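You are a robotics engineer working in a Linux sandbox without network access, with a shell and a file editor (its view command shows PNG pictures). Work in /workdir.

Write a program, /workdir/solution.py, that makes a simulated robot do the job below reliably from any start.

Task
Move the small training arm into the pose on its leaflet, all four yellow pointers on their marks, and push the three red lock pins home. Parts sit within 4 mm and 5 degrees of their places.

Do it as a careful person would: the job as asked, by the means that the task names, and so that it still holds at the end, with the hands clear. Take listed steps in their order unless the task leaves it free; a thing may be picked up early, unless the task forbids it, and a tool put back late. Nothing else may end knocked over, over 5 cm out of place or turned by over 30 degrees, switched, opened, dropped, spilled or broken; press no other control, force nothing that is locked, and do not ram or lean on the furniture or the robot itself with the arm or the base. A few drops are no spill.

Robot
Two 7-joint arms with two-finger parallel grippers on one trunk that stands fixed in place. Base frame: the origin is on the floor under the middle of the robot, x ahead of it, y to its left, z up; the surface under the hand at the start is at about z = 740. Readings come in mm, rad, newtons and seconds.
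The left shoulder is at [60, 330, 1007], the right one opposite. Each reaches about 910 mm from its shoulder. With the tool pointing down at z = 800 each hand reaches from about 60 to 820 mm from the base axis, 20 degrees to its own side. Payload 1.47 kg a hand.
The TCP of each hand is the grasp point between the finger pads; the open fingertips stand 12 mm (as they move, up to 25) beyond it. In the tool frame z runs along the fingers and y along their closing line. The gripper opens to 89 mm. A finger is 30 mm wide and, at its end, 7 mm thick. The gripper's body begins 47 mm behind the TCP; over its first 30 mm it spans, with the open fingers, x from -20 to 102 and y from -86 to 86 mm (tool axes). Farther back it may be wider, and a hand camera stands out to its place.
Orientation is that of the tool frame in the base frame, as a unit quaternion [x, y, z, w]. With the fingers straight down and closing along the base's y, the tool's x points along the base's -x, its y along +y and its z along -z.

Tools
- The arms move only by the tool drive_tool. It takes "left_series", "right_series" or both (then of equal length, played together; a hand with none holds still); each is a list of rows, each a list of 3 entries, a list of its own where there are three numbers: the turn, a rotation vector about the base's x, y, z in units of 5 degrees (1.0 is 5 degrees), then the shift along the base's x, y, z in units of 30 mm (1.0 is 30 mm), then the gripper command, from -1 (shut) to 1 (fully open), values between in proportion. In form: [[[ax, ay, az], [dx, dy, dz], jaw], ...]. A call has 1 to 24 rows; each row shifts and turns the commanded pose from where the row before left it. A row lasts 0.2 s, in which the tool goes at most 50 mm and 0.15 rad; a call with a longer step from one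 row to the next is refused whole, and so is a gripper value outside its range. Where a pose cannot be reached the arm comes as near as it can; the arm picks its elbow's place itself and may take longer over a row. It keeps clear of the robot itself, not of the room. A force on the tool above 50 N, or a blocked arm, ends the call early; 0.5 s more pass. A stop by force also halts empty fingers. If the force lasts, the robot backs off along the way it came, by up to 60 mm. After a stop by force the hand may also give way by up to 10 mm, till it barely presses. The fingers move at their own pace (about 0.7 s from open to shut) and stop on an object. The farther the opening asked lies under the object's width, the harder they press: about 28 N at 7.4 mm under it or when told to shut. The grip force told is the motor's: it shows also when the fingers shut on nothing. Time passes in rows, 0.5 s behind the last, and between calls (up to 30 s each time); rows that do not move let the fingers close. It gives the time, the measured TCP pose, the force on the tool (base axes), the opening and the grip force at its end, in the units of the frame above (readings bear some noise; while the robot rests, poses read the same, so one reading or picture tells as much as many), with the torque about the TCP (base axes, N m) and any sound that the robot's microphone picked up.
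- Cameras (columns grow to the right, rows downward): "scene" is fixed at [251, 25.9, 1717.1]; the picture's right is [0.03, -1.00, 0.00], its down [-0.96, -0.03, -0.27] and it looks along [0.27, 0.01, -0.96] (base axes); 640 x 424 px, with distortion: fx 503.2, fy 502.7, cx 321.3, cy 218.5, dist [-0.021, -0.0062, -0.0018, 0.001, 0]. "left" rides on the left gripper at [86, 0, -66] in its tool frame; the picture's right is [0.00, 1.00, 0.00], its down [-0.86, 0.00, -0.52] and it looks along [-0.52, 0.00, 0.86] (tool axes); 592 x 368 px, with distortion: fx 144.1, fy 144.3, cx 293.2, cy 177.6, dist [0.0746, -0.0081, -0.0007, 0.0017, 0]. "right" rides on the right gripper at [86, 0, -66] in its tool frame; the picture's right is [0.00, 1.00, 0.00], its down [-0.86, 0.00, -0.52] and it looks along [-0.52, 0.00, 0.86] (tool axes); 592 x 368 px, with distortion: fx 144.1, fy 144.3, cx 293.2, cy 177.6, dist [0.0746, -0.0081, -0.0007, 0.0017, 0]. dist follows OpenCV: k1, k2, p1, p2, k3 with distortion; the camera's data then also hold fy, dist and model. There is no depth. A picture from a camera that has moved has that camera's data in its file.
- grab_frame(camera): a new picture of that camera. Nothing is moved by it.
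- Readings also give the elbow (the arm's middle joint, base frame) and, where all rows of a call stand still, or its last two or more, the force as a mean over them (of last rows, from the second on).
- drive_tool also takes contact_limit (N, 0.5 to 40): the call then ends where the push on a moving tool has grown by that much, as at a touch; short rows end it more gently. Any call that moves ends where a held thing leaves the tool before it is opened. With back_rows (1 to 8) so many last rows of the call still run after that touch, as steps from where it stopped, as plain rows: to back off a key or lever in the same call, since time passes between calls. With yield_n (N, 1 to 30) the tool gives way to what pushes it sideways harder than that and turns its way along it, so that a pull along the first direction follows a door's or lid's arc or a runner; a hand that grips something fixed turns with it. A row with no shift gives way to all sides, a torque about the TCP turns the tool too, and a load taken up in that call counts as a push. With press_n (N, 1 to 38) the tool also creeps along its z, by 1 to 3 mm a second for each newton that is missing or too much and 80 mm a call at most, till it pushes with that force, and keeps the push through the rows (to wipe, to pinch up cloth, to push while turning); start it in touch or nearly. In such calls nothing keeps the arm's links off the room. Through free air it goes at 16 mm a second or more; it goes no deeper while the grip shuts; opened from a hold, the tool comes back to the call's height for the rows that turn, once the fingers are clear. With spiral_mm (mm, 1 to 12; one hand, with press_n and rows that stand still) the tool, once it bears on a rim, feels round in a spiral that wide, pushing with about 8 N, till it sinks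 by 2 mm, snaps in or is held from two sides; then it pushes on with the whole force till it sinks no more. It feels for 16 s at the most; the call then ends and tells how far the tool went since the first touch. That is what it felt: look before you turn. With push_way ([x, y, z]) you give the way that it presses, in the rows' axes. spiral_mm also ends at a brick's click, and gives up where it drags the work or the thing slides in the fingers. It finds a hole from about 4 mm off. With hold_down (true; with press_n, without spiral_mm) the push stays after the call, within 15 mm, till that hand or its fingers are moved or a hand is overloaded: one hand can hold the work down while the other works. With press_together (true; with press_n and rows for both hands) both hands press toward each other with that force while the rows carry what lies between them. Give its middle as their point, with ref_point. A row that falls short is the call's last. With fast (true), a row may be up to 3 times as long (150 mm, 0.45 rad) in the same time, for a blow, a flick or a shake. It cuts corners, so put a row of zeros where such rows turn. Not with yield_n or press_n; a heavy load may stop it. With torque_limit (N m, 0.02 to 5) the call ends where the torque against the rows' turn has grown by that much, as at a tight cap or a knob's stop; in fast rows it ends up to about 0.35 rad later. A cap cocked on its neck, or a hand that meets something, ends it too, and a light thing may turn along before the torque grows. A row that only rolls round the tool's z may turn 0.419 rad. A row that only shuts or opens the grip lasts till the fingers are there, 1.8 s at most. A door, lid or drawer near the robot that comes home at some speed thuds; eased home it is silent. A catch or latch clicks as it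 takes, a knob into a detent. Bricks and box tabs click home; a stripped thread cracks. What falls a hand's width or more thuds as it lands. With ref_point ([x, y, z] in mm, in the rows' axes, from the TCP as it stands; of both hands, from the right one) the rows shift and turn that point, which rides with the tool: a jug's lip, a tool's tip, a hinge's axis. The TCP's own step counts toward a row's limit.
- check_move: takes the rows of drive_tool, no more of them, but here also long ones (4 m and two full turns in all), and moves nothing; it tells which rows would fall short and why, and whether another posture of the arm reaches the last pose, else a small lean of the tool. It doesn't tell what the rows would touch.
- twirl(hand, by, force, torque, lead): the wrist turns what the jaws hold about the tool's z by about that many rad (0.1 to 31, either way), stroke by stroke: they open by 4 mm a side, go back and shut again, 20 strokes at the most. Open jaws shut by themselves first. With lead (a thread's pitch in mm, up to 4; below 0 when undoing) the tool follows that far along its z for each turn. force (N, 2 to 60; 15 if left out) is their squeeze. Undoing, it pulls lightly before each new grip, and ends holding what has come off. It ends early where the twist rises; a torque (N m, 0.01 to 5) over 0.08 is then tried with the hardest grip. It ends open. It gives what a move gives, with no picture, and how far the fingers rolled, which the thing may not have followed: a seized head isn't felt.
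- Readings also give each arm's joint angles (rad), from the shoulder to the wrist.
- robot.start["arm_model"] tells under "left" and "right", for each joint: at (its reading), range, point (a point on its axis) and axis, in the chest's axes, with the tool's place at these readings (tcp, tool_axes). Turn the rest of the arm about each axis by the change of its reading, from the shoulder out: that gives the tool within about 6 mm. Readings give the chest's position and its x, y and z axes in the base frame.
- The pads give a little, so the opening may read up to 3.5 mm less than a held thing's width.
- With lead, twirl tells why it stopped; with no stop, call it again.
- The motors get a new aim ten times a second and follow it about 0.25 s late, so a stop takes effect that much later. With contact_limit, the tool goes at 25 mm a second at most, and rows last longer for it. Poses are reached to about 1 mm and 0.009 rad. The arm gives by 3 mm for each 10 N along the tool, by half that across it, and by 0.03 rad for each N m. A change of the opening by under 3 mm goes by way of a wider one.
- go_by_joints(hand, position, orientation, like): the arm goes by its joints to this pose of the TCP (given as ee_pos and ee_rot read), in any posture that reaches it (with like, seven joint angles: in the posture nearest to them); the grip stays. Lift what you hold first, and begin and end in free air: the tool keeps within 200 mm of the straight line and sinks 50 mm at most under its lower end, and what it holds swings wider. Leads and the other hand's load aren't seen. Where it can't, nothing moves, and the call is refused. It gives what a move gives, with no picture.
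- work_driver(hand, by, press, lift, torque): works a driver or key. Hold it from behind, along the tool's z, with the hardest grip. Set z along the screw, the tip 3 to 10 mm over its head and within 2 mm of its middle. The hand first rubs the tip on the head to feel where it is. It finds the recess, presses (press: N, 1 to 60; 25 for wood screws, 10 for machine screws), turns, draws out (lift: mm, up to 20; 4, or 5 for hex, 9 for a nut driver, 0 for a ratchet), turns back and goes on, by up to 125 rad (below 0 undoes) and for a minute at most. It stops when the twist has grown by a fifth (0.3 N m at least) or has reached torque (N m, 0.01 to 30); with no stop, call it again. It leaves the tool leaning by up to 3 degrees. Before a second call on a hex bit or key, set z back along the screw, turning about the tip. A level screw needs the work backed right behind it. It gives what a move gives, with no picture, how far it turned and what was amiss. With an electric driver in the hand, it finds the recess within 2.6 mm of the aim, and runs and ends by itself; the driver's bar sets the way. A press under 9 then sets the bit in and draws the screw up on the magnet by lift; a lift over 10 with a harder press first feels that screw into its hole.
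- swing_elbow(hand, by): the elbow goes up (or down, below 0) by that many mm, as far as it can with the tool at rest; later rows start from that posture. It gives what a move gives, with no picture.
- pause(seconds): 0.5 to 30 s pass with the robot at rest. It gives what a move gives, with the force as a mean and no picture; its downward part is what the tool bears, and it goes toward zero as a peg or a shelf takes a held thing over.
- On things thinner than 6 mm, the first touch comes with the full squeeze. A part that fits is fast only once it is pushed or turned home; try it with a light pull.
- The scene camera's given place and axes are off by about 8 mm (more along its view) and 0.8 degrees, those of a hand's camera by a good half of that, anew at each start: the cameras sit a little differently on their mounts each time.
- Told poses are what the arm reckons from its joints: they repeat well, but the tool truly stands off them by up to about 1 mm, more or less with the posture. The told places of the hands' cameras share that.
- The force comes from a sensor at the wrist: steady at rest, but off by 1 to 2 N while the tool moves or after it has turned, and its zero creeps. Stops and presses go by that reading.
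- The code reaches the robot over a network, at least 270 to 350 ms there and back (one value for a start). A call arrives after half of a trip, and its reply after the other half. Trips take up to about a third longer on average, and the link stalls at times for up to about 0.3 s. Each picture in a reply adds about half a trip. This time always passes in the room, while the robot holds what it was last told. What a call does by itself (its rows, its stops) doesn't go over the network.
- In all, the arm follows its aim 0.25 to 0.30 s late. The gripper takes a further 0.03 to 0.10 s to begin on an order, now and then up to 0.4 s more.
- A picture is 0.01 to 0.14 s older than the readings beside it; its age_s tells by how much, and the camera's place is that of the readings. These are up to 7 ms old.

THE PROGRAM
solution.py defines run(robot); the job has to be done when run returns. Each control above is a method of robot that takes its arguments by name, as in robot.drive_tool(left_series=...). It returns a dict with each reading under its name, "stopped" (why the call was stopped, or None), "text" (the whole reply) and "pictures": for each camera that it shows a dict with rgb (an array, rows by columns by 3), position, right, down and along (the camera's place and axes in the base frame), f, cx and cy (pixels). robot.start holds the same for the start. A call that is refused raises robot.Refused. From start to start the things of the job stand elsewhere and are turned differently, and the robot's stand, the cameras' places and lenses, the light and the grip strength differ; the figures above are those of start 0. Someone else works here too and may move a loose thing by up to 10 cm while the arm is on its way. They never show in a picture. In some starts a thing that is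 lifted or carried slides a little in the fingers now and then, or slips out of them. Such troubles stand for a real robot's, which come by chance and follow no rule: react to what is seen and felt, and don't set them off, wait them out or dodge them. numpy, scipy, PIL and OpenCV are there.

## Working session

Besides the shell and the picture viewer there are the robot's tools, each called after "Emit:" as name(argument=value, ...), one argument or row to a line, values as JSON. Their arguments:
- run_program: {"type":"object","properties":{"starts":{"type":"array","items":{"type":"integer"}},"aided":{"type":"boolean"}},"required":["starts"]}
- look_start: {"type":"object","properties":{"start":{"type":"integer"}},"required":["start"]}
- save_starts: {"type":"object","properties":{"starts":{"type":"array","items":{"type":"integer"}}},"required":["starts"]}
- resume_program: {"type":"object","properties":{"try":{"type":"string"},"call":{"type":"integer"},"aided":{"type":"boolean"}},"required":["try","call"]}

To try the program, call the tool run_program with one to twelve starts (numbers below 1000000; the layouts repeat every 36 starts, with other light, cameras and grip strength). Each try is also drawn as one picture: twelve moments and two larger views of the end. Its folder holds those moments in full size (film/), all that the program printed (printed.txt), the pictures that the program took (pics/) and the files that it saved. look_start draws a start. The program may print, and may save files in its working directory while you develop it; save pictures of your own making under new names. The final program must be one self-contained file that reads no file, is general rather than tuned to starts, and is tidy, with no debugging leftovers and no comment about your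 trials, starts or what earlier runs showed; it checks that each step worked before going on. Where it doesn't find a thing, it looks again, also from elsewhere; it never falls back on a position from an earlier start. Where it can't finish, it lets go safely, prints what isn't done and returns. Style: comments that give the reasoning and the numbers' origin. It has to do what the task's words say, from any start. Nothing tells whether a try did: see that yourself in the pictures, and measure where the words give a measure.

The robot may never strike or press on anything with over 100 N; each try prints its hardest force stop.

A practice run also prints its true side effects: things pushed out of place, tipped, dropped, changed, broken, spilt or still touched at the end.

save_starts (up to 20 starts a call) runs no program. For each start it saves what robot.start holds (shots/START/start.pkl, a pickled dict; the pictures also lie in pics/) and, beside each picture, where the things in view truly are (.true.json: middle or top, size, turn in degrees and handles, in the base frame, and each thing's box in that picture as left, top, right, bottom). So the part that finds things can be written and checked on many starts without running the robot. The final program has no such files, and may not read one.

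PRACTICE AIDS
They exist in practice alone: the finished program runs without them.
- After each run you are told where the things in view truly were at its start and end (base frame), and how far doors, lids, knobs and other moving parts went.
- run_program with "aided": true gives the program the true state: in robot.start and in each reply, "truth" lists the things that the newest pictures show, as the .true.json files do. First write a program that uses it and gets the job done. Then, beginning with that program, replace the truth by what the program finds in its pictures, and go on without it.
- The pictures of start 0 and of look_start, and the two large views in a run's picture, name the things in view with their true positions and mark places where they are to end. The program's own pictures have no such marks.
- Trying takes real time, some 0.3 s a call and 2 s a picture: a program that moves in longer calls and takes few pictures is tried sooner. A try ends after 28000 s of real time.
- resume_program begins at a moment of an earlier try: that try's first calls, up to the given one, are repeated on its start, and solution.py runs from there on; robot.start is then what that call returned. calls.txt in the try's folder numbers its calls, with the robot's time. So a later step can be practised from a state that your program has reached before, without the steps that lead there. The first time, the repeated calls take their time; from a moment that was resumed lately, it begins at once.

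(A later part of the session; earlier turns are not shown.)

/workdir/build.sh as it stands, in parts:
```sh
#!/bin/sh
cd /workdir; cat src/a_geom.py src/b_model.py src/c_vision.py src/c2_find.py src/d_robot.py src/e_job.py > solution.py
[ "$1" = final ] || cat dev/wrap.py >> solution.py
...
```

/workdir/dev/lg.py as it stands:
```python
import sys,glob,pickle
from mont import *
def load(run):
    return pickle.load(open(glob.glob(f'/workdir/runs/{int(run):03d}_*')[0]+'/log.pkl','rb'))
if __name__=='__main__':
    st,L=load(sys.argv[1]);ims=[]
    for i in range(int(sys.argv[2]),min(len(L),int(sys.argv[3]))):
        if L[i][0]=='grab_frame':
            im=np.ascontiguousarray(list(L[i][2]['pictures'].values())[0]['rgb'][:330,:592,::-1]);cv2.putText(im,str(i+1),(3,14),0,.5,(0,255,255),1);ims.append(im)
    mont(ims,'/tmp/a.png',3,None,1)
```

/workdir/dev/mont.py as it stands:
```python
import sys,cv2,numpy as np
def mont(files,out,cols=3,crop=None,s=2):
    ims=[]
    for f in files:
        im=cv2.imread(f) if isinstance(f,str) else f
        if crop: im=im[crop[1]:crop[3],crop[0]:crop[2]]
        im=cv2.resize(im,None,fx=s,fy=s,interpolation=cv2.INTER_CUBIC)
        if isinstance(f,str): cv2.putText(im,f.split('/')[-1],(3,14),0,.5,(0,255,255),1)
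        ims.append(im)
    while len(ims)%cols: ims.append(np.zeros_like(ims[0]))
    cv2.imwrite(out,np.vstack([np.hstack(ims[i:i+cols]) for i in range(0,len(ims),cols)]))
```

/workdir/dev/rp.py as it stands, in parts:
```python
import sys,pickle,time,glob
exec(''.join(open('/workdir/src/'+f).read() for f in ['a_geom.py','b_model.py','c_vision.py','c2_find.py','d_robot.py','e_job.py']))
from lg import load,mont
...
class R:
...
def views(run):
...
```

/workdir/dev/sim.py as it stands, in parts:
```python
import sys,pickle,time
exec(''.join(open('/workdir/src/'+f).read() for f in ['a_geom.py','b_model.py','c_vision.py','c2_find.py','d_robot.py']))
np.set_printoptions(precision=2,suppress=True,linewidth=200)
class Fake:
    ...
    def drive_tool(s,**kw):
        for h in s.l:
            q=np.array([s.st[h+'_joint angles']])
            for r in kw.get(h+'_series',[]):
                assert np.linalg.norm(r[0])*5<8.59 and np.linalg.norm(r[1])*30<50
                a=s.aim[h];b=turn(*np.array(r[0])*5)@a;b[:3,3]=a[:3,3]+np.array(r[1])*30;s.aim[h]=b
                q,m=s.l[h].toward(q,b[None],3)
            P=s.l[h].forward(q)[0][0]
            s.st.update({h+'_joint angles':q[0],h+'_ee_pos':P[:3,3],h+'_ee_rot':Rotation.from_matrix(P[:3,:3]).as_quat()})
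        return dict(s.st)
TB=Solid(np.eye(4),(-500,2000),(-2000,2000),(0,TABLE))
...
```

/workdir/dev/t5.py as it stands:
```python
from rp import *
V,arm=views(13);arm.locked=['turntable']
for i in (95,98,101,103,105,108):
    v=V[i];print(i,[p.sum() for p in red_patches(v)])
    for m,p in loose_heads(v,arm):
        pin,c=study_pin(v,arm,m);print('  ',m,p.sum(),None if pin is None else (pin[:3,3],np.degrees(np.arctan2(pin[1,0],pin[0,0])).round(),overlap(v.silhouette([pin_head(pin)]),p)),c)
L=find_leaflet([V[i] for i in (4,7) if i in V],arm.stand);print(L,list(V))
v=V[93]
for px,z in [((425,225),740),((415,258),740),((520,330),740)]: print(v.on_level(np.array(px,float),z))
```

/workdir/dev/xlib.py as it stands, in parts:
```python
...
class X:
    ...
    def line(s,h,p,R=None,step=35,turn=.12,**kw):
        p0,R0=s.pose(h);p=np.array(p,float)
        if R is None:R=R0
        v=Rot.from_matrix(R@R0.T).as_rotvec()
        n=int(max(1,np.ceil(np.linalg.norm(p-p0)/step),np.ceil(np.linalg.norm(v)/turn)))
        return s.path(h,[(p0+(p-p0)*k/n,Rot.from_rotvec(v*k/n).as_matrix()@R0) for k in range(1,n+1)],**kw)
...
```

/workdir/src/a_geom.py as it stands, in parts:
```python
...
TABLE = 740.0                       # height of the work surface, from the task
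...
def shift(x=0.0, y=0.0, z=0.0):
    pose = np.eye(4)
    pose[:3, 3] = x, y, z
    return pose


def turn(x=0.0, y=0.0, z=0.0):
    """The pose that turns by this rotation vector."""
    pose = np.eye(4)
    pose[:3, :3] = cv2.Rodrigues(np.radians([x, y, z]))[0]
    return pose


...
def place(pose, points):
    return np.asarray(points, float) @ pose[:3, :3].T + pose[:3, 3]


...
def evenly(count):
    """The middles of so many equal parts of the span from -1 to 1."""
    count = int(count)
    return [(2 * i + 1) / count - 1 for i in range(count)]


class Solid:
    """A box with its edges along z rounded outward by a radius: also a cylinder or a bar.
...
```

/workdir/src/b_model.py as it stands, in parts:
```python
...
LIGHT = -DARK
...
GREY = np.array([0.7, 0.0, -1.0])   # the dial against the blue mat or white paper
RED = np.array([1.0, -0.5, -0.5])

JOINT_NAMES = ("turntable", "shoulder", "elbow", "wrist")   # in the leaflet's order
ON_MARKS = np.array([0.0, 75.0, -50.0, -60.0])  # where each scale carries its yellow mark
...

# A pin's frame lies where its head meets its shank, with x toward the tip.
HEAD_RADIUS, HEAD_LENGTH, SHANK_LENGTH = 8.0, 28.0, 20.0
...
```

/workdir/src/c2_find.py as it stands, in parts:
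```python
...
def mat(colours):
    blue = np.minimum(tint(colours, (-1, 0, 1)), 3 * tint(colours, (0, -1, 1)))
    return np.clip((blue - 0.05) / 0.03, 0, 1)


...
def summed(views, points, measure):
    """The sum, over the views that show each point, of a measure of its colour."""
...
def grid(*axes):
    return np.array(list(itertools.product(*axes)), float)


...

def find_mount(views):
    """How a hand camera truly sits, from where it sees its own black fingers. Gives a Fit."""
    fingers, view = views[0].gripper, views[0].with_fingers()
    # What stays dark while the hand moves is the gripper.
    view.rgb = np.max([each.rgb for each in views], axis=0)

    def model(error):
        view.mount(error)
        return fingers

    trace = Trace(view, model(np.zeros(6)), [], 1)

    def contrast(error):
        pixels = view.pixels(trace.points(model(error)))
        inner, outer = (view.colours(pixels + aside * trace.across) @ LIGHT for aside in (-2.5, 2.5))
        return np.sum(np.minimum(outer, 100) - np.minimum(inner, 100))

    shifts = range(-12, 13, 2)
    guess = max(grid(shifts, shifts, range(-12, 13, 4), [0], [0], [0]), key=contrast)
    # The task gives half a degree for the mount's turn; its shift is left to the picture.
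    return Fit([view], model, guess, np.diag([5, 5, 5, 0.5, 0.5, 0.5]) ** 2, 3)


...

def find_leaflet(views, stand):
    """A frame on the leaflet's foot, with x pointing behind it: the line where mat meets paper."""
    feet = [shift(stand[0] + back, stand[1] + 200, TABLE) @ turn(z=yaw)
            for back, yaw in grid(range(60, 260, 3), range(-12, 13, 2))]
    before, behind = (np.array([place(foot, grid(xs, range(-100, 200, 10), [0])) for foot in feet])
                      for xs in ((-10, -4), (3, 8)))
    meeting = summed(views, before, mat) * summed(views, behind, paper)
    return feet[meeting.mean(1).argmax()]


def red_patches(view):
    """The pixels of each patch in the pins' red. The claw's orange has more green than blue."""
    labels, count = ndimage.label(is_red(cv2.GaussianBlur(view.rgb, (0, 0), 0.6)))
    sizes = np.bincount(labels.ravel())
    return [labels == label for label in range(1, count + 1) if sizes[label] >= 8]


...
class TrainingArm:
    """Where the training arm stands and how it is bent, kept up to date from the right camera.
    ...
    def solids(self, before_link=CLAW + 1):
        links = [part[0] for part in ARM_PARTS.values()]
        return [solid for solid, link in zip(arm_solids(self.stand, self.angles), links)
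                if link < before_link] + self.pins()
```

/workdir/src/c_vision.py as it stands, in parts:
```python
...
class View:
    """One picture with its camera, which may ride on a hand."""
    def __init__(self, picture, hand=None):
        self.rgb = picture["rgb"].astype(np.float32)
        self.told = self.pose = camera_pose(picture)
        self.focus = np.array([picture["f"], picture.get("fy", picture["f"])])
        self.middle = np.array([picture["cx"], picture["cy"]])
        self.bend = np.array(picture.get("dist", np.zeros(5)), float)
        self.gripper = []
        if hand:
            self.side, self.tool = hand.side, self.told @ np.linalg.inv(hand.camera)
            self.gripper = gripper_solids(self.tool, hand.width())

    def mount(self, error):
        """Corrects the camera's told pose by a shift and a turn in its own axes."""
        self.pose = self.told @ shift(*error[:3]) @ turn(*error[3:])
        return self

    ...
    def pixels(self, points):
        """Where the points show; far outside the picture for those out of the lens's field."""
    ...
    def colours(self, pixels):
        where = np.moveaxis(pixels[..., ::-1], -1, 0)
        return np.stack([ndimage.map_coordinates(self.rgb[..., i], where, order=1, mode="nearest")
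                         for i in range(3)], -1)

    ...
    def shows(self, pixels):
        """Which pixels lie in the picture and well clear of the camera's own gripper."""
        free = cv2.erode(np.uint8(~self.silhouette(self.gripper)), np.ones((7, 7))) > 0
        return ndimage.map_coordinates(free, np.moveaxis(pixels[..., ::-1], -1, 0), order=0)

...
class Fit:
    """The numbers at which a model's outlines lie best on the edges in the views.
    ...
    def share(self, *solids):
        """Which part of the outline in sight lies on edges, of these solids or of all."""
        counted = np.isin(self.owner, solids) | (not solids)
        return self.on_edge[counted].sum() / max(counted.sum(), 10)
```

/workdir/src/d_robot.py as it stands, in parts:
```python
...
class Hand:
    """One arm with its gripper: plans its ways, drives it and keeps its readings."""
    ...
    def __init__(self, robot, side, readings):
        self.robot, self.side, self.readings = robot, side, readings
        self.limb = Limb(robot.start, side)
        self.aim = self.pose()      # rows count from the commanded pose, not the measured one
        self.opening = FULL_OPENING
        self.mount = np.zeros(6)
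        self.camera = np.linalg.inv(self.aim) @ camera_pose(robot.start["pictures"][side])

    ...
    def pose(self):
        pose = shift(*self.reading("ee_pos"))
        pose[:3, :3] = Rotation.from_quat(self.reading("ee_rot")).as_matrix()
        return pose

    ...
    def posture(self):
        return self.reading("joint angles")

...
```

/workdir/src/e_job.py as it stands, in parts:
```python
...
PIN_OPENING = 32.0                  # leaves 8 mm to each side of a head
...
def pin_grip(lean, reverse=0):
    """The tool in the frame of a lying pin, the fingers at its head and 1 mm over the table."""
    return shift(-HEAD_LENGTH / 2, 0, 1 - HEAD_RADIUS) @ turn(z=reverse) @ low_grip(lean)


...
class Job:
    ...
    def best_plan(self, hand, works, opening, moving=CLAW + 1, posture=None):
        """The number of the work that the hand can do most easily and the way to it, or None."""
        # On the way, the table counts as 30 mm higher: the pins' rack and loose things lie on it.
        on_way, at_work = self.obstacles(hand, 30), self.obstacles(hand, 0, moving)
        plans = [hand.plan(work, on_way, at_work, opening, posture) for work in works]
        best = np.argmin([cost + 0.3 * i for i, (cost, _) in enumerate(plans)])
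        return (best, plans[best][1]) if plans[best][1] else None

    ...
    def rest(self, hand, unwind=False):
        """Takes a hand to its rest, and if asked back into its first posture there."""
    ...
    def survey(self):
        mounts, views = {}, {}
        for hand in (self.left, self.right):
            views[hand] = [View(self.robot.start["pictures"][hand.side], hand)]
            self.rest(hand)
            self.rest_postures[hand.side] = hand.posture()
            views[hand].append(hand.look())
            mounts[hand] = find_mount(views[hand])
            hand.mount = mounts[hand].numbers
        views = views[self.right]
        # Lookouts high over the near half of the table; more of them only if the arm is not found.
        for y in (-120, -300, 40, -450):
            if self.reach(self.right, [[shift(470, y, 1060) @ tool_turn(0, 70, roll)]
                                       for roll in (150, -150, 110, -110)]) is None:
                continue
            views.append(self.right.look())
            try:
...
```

View /tmp/a.png

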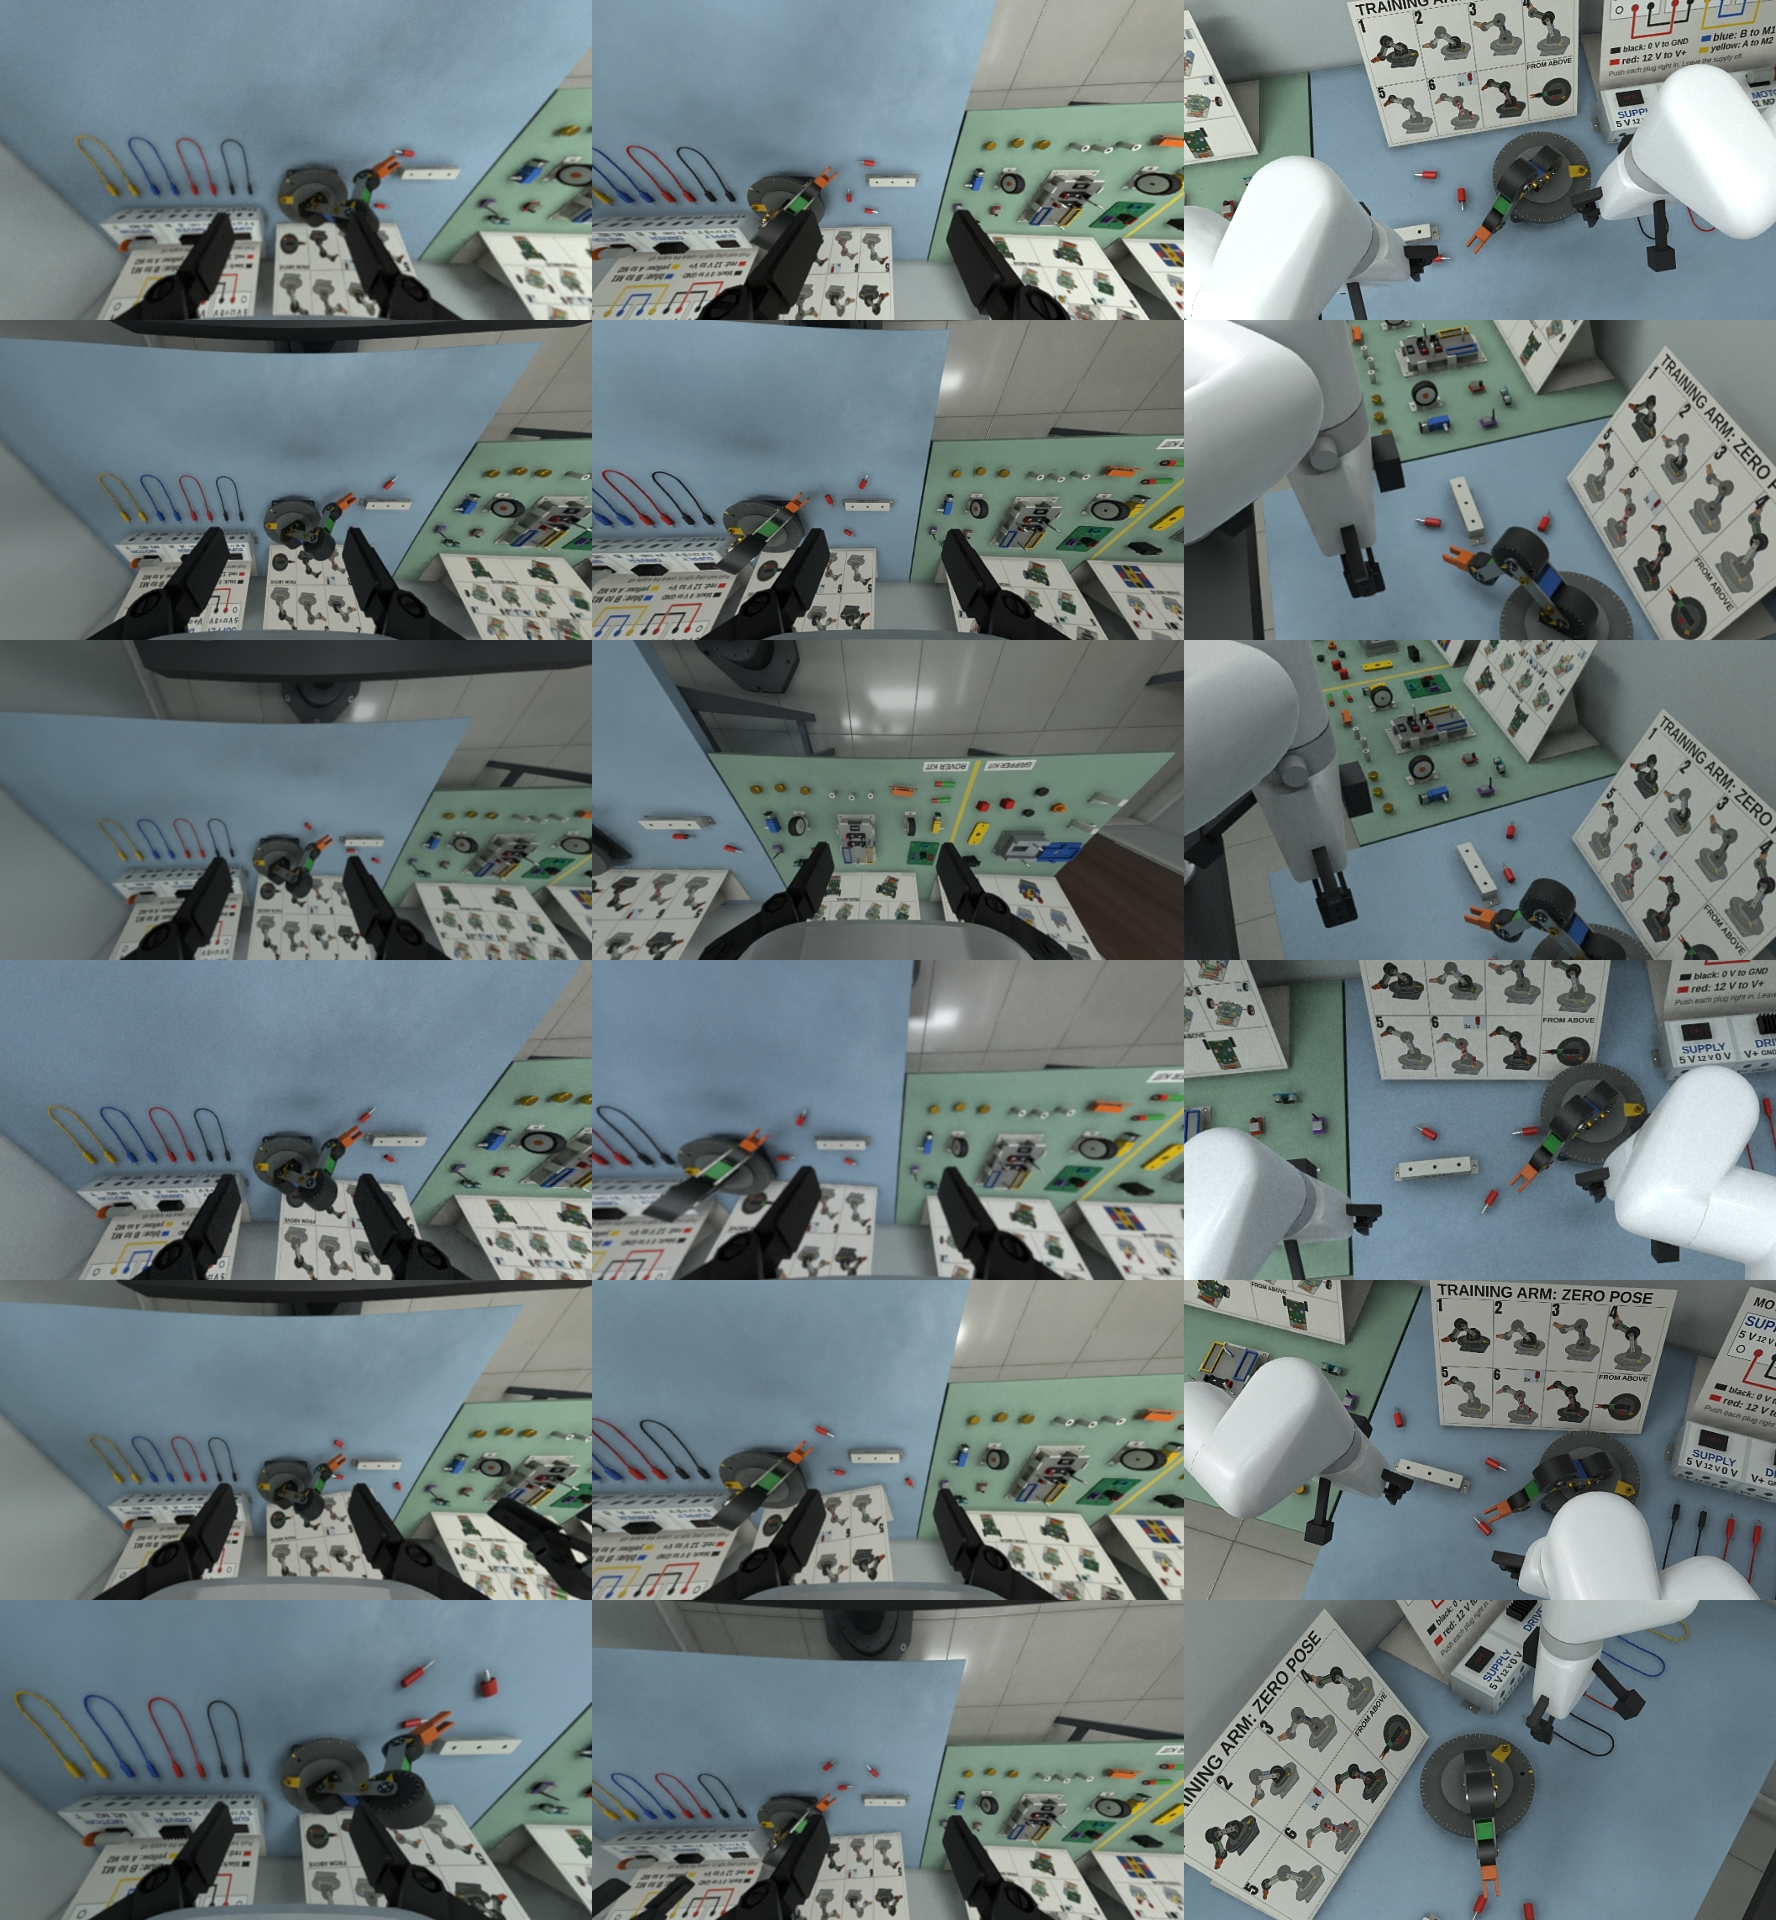

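```bash
cd /workdir && export OMP_NUM_THREADS=1 && python - <<'E'
import re
def sub(f,a,b):
    s=open(f).read(); assert s.count(a)==1,(f,a,s.count(a)); open(f,'w').write(s.replace(a,b))
sub('src/c_vision.py','''            self.side, self.tool = hand.side, self.told @ np.linalg.inv(hand.camera)
''','''            self.rgb *= hand.gains
            self.side, self.tool = hand.side, self.told @ np.linalg.inv(hand.camera)
''')
sub('src/d_robot.py','''        self.mount = np.zeros(6)
''','''        self.mount, self.gains = np.zeros(6), np.ones(3)
''')
sub('src/c2_find.py','''    return np.clip((blue - 0.05) / 0.03, 0, 1)
''','''    return np.clip((blue - 0.025) / 0.03, 0, 1)     # the mat has 0.085, grey things have 0
''')
sub('src/c2_find.py','''def find_mount(views):''','''def balance_colours(views):
    """Takes a camera's cast out of its views, by the bare mat before the robot. Gives the gains."""
    spots = grid(range(380, 600, 10), range(-300, 150, 10), [TABLE])
    seen = [view.colours(view.pixels(spots))[view.shows(view.pixels(spots))] for view in views]
    gains = MAT_COLOUR / np.median(np.vstack(seen), axis=0)
    for view in views:
        view.rgb *= gains
    return gains


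def find_mount(views):''')
sub('src/b_model.py','''RED = np.array([1.0, -0.5, -0.5])
''','''RED = np.array([0.8, -0.8, 0.0])
MAT_COLOUR = np.array([110.0, 132.0, 145.0])    # the bench's blue mat, as seen with no colour cast
''')
sub('src/e_job.py','''            mounts[hand] = find_mount(views[hand])
''','''            hand.gains = balance_colours(views[hand])
            mounts[hand] = find_mount(views[hand])
''')
sub('dev/rp.py','''V={}
''','''V={}
    for c in H: H[c].gains=balance_colours([View(st['pictures'][c],H[c])])
''')
sub('dev/sim.py',"'d_robot.py']","'d_robot.py','e_job.py']")
sub('dev/sim.py',"        return dict(s.st)","        return dict(s.st,stopped=None)")
E
cd dev; python t5.py; cat > t9.py <<'E'
from sim import *
import json
def truth(s):
    n=[]
    for c in('scene','left','right'): n+=json.load(open(f'/workdir/shots/{s}/pics/000_{c}.true.json'))['things']
    b=np.array([x for x in n if x['name']=='training arm turntable'][0]['pivot'][:2])
    return b,{tuple(x['centre']):x['yaw'] for x in n if x['name']=='lock pin'}
def setup(s):
    r=Fake(s);J=Job(r);b,pins=truth(s)
    V=[View(r.start['pictures'][h.side],h) for h in (J.right,J.left)]
    for v in V: balance_colours([v]);v.mount(find_mount([v]).numbers)
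    for h in (J.left,J.right): J.rest(h);J.rest_postures[h.side]=h.posture()
    a=J.arm=TrainingArm.__new__(TrainingArm);a.locked=[];a.stand=np.r_[b,0,0];a.angles=ON_MARKS.copy()
    L=find_leaflet(V,a.stand)
    J.walls=[Solid(L@turn(y=36), (0, 400), (-1500, 1500), (-100, 340)),Solid(shift(y=b[1] - 635), (-500, 2000), (-500, 0), (0, 3000))]
    return J,b,pins,L
ALL=[(l,r) for l in (0,-15,20,-30,-45) for r in (0,180)]
def can(J,h,pin,gs):
    p=J.best_plan(h,[[shift(z=70)@pin@g,pin@g] for g in gs],PIN_OPENING);return None if p is None else int(p[0])
if __name__=='__main__':
  for s in range(int(sys.argv[1]),24,2):
    J,b,pins,L=setup(s);out=[]
    for c,yaw in pins.items():
        res=[]
        for e in (0,180):
            pin=shift(*c)@turn(z=yaw+e)@shift(4)
            if can(J,J.right,pin,[pin_grip(15)]) is not None: res.append('D');continue
            k=can(J,J.right,pin,[pin_grip(*x) for x in ALL])
            if k is not None: res.append('R%d'%k);continue
            k=can(J,J.left,pin,[pin_grip(*x) for x in ALL]);res.append('L%s'%k)
        out.append(f'({c[0]-b[0]:.0f},{c[1]-b[1]:.0f},{yaw:.0f}){"/".join(res)}')
    print(s,b,'leaf %.0f %.0f'%(L[0,3]-b[0],np.degrees(np.arctan2(L[1,0],L[0,0]))),*out,flush=True)
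E
(python t9.py 0 > /tmp/o0 2>&1 & python t9.py 1 > /tmp/o1 2>&1; wait); cat /tmp/o0 /tmp/o1 | sort -n
```

```text
95 [np.int64(15), np.int64(17), np.int64(25), np.int64(32), np.int64(52), np.int64(36), np.int64(29)]
   [682.66  44.92 748.  ] 25 None 0
   [665.87 -42.3  748.  ] 32 None 0
98 [np.int64(37), np.int64(22), np.int64(35)]
   [683.8   41.33 748.  ] 37 None 0
   [670.21 -48.2  748.  ] 22 None 0
101 [np.int64(15), np.int64(65), np.int64(196), np.int64(115), np.int64(36), np.int64(89), np.int64(108), np.int64(17), np.int64(18), np.int64(8)]
   [681.19  44.43 748.  ] 65 None 0
103 [np.int64(45), np.int64(35), np.int64(12), np.int64(33), np.int64(34), np.int64(11), np.int64(13)]
   [682.89  44.57 748.  ] 35 None 0
105 [np.int64(57), np.int64(618), np.int64(77), np.int64(308), np.int64(9), np.int64(10), np.int64(84), np.int64(173), np.int64(156), np.int64(120)]
   [682.3   45.37 748.  ] 618 (array([668.71,  46.74, 748.  ]), np.float64(170.0), np.float64(0.7902813299232737)) 29.61696379525321
   [668.09 -41.72 748.  ] 308 (array([666.63, -28.63, 748.  ]), np.float64(95.0), np.float64(0.8105263157894737)) 131.53183092389787
108 [np.int64(168), np.int64(80), np.int64(120), np.int64(204), np.int64(8), np.int64(12), np.int64(12), np.int64(12), np.int64(10), np.int64(40), np.int64(10), np.int64(11)]
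   [672.08 -47.14 748.  ] 120 (array([676.1 , -60.43, 748.  ]), np.float64(-76.0), np.float64(0.6896551724137931)) 0.3620166778564453
   [685.54  43.25 748.  ] 204 (array([671.86,  45.31, 748.  ]), np.float64(168.0), np.float64(0.6962457337883959)) 66.78552195004055
[[  0.99   0.1    0.   739.  ]
 [ -0.1    0.99   0.    35.4 ]
 [  0.     0.     1.   740.  ]
 [  0.     0.     0.     1.  ]] [3, 5, 7, 9, 11, 13, 15, 22, 25, 32, 34, 41, 43, 51, 53, 55, 57, 59, 62, 64, 66, 72, 75, 77, 93, 95, 98, 101, 103, 105, 108]
[ 768.77 -335.45  740.  ]
[ 699.64 -339.47  740.  ]
[ 701.04 -433.07  740.  ]
0 [ 625. -165.] leaf 120 -4 (47,212,81)L5/L4 (-133,300,-33)D/R1 (42,133,7)LNone/LNone
1 [ 675. -115.] leaf 141 0 (16,396,-35)L0/L0 (-195,383,146)L1/L0 (-75,410,168)L0/L1
2 [625. -65.] leaf 132 0 (-152,351,178)R6/D (-56,176,-155)R5/D (43,357,-38)L0/L0
3 [ 625. -215.] leaf 120 2 (-11,197,177)LNone/LNone (64,302,148)R8/R9 (-93,167,158)R1/D
4 [ 675. -165.] leaf 126 0 (-122,52,62)LNone/LNone (31,338,55)R7/R8 (9,423,-168)L2/R9
5 [ 625. -165.] leaf 66 12 (38,415,-58)LNone/LNone (-11,183,166)LNone/LNone (-138,178,-31)D/R1
6 [ 675. -215.] leaf 126 -4 (-124,110,-49)D/R1 (40,391,-33)L1/L2 (-15,286,-4)D/R5
7 [ 675. -365.] leaf 87 12 (-121,269,-78)D/D (-28,322,-155)R2/D (-108,177,-87)D/D
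8 [ 725. -215.] leaf 114 4 (21,369,75)L1/L0 (-180,246,109)D/D (-110,206,-119)D/D
9 [ 625. -215.] leaf 120 -8 (27,342,125)L0/L1 (-249,363,8)D/D (-71,180,52)D/R2
10 [ 675. -265.] leaf 81 8 (8,332,22)R3/R2 (-118,181,85)D/D (-14,163,-77)LNone/LNone
11 [625. -65.] leaf 72 8 (-92,132,-116)D/R1 (134,386,101)LNone/LNone (-163,390,-9)L1/L0
12 [ 675. -215.] leaf 111 6 (-179,266,131)D/D (-198,145,40)D/D (-119,179,10)R1/R2
13 [ 625. -215.] leaf 60 8 (4,199,-178)LNone/LNone (-180,95,111)D/D (-167,145,108)D/D
14 [ 675. -165.] leaf 126 -8 (-137,56,-124)R0/D (-153,327,84)D/R2 (42,344,-75)L0/L0
15 [ 625. -115.] leaf 81 0 (15,326,165)L2/R9 (-149,288,74)D/R0 (-145,359,154)R5/D
16 [ 675. -165.] leaf 138 2 (-187,160,165)D/D (-120,102,86)D/D (6,349,102)L0/L0
17 [ 675. -115.] leaf 138 -4 (-19,174,-56)LNone/LNone (-118,424,-122)R8/R7 (57,228,-156)L0/LNone
18 [ 625. -115.] leaf 138 -2 (-145,299,62)D/R2 (-75,190,-77)D/R1 (59,235,-42)L3/L2
19 [625. -65.] leaf 138 0 (-9,168,87)LNone/LNone (-125,230,169)R1/D (60,237,-11)L1/L6
20 [ 675. -365.] leaf 96 -8 (8,321,-34)D/R2 (-12,130,3)LNone/LNone (-144,212,54)D/D
21 [ 625. -115.] leaf 90 8 (-6,392,-110)R8/R9 (-225,166,59)R1/D (4,185,41)LNone/LNone
22 [ 625. -115.] leaf 78 6 (-198,126,164)D/D (-195,375,-115)R2/R3 (-129,361,140)L0/L1
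23 [ 725. -215.] leaf 60 12 (-103,182,88)D/D (-120,407,-118)R6/D (-152,234,167)R1/D
```

```bash
cd /workdir/dev && export OMP_NUM_THREADS=1 && cat > t10.py <<'E'
from t9 import *
from mont import mont
ims=[]
for s in (0,3,5,7,8,9,11,13,16,17,19,20):
    r=Fake(s);b,pins=truth(s);v=View(r.start['pictures']['scene'])
    xs=np.arange(330,-270,-2.);ys=np.arange(680,-500,-2.)
    P=grid(xs+b[0],ys+b[1],[TABLE]).reshape(len(xs),len(ys),3)
    px=v.pixels(P);im=(v.colours(px)*v.shows(px)[...,None]).astype(np.uint8)[...,::-1].copy()
    for x in range(-200,301,100): cv2.line(im,(0,(330-x)//2),(8,(330-x)//2),(0,255,255));cv2.putText(im,str(x),(8,(330-x)//2+4),0,.35,(0,255,255))
    for x in range(-200,301,100):
        for y in range(-400,601,100): cv2.circle(im,((680-y)//2,(330-x)//2),1 if (x or y) else 3,(0,255,255),-1)
    cv2.putText(im,str(s),(550,290),0,.6,(0,255,255));ims.append(im)
mont(ims,'/tmp/a.png',3,None,1)
E
python t10.py
```

```text
(no output)
```

View /tmp/a.png

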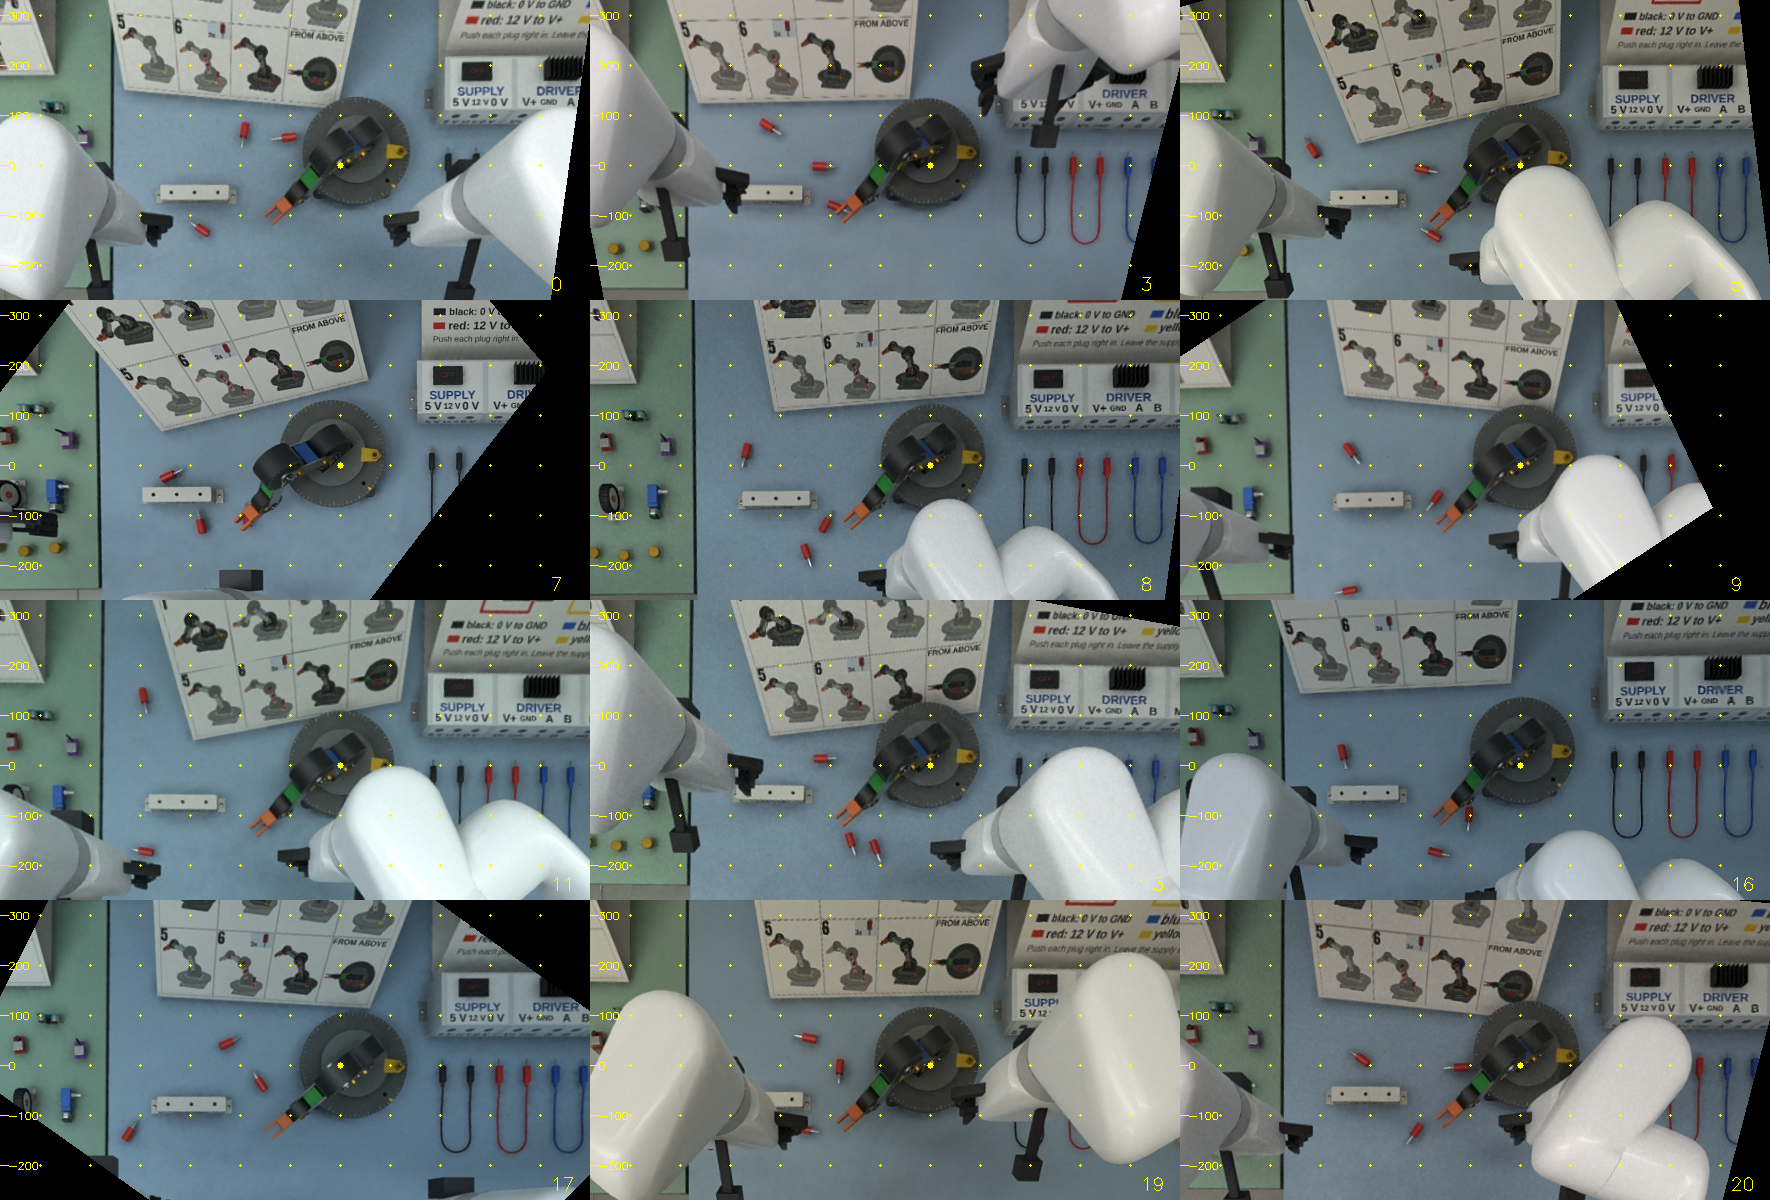

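```bash
cd /workdir && export OMP_NUM_THREADS=1 && cat > dev/ed.py <<'E'
def sub(f,a,b):
    f='/workdir/'+f;s=open(f).read(); assert s.count(a)==1,(f,a,s.count(a)); open(f,'w').write(s.replace(a,b))
def between(f,a,b,new):
    "replace from the start of a up to (not including) b"
    f='/workdir/'+f;s=open(f).read(); assert s.count(a)==1,(f,a,s.count(a)); i=s.index(a); j=s.index(b,i+1) if b else len(s); open(f,'w').write(s[:i]+new+s[j:])
E
cd dev; python - <<'E'
from ed import *
between('src/c2_find.py','def find_leaflet','def red_patches','''def best_white(views, frames, inside, outside):
    """The frame in which the spots inside are white while their partners outside are mat."""
    inner, outer = (np.array([place(frame, spots) for frame in frames]) for spots in (inside, outside))
    return frames[(summed(views, inner, paper) * summed(views, outer, mat)).sum(1).argmax()]


def find_leaflet(views, stand):
    """The leaflet with the space behind it: first the line of its foot, then its left end."""
    along = range(-100, 120, 10)
    feet = [shift(stand[0] + back, stand[1] + 200, TABLE) @ turn(z=yaw)
            for back, yaw in grid(range(30, 240, 3), range(-24, 25, 2))]
    foot = best_white(views, feet, grid((4, 50), along, [0]), grid((-4, -12), along, [0]))
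    ends = [foot @ shift(y=y) @ turn(y=LEAFLET_LEAN) for y in range(0, 330, 4)]
    heights = range(0, 50, 5)
    end = best_white(views, ends, grid([0], (-4, -30), heights), grid([0], (4, 10), heights))
    return Solid(end, (0, 400), (-LEAFLET_WIDTH, 10), (-100, LEAFLET_HEIGHT))


def find_rack(views, stand):
    """The pins' empty rack, a white bar that is screwed to the bench left of the training arm."""
    tops = [shift(stand[0] + x, stand[1] + y, TABLE + RACK_HEIGHT)
            for x, y in grid(range(-200, 20, 3), range(180, 420, 4))]
    rim = np.vstack([grid((-1, 1), evenly(10), [0]), grid(evenly(3), (-1, 1), [0])])
    top = best_white(views, tops, rim * [9, 62, 0], rim * [26, 90, 0])
    return Solid(top, (-15, 15), (-72, 72), (-RACK_HEIGHT, 0))


''')
sub('src/b_model.py','''# A pin's frame lies''','''LEAFLET_WIDTH, LEAFLET_HEIGHT, LEAFLET_LEAN = 440.0, 340.0, 36.0
RACK_HEIGHT = 30.0

# A pin's frame lies''')
E
cat > t11.py <<'E'
from rp import *
V,arm=views(13);st,L=load(13);H=Hand(R(st),'right',dict(st));v0=View(st['pictures']['right'],H);balance_colours([v0]);v0.mount(arm.mount)
vs=[v0,V[3],V[5],V[7]]
t=time.time();S=[find_leaflet(vs,arm.stand),find_rack(vs,arm.stand)];print(time.time()-t,S[1].pose[:3,3]-np.r_[arm.stand[:2],0])
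b=shift(*arm.stand[:2],TABLE)
S+=[Solid(b,(70,400),(-600,-165),(0,75)),Solid(b@shift(150)@turn(y=20),(0,1),(-600,-140),(0,400))]
ims=[]
for i in (3,5,7,93,95,101,105,108,9):
    v=V[i];im=np.clip(v.rgb,0,255).astype(np.uint8)[...,::-1].copy()
    for k,s in enumerate(S):
        for ax in range(3):
            for a,c in itertools.product((-1,1),repeat=2):
                P=np.roll(np.array([[u,a,c] for u in np.linspace(-1,1,40)]),ax,1)
                if k==0: P=P[P[:,0]==-1]
                for p in v.pixels(place(s.pose,P*s.half)):
                    if p[0]>0: cv2.circle(im,tuple(np.int32(p+.5)),0,(0,255,255) if k!=1 else (0,0,255))
    ims.append(im[:330])
mont(ims,'/tmp/a.png',3,None,1)
E
python t11.py
```

```text
0.45126938819885254 [-77. 300. 755.]
```

View /tmp/a.png

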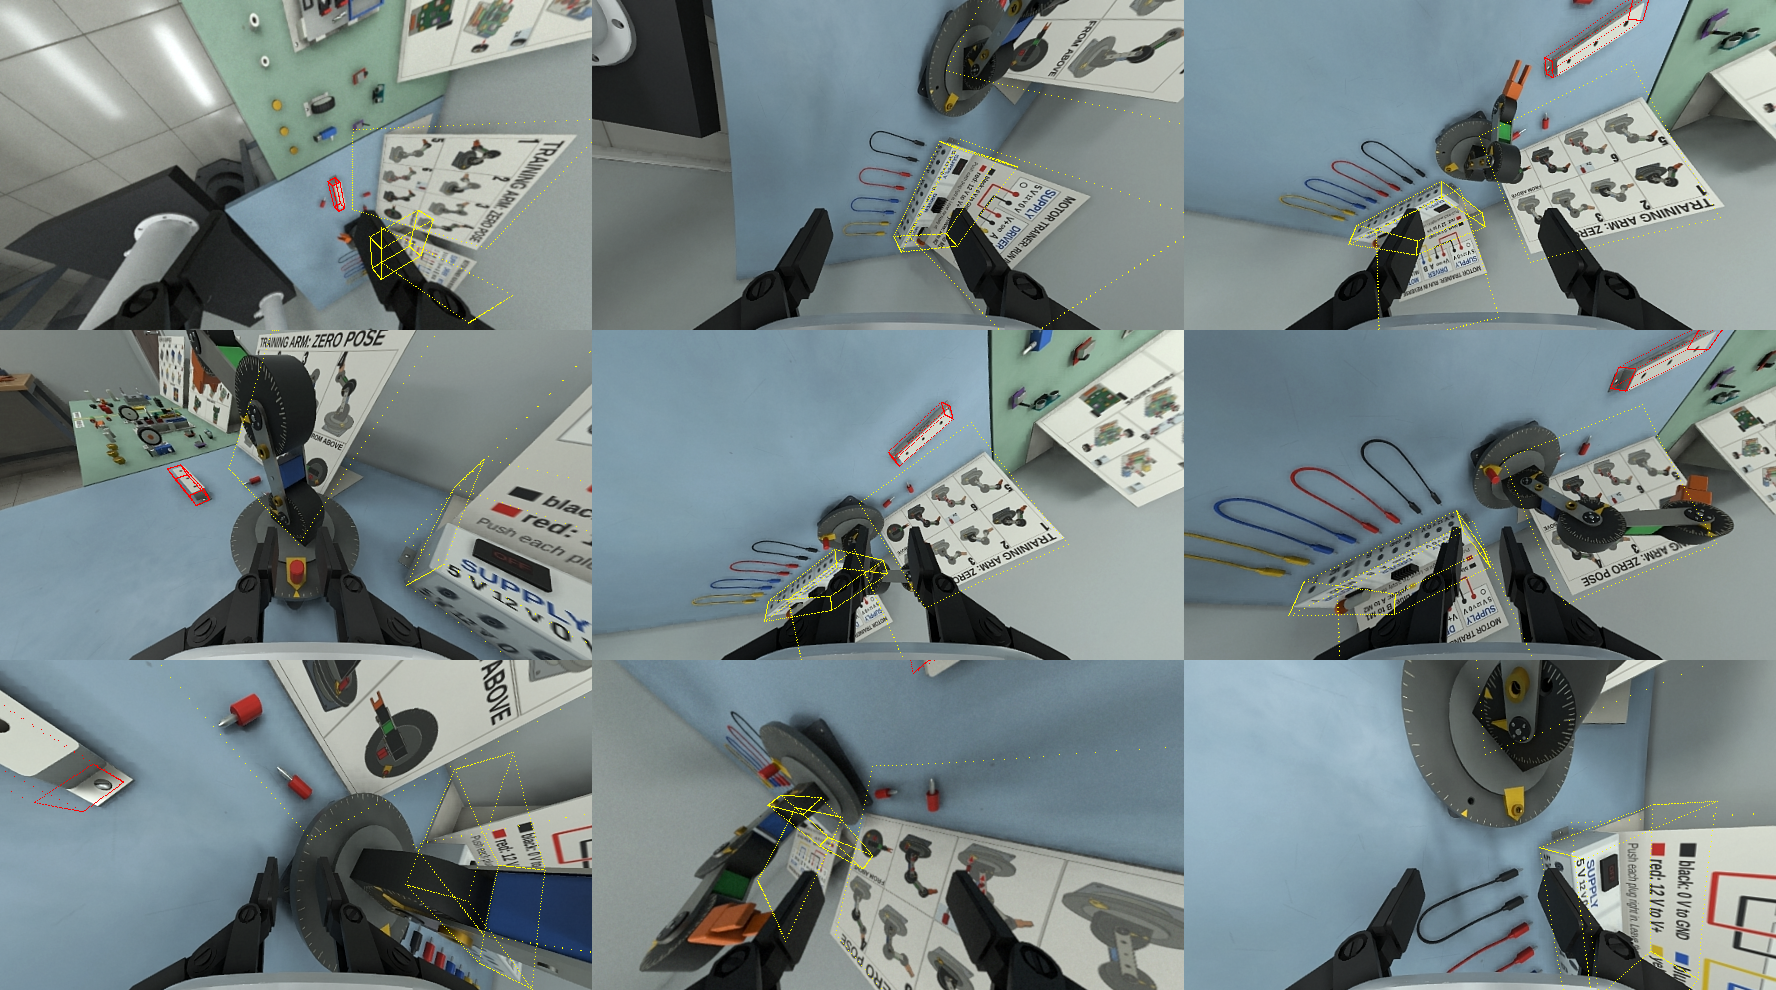

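```bash
cd /workdir/dev && export OMP_NUM_THREADS=1 && cat > t12.py <<'E'
from rp import *
V,arm=views(13)
vs=[V[i] for i in V if V[i].side=='right']
def model(x): return [Solid(shift(625+x[0],-165+x[1],TABLE),(-x[3],x[3]),(-x[4],x[4]),(x[2],x[2]),0,LIGHT)]
for h in (18,24,30):
    f=Fit(vs,model,np.array([-72,300,h,15,70.]),np.diag([8,8,8,4,8])**2,8,arm.solids());print(f.numbers,f.share())
E
python t12.py
```

```text
[-70.62 297.51  25.65  14.05  73.55] 0.8320783132530121
[-70.62 299.74  25.65  14.06  71.33] 0.8463320463320463
[-70.6  305.12  25.61  14.05  65.99] 0.9815281276238456
```

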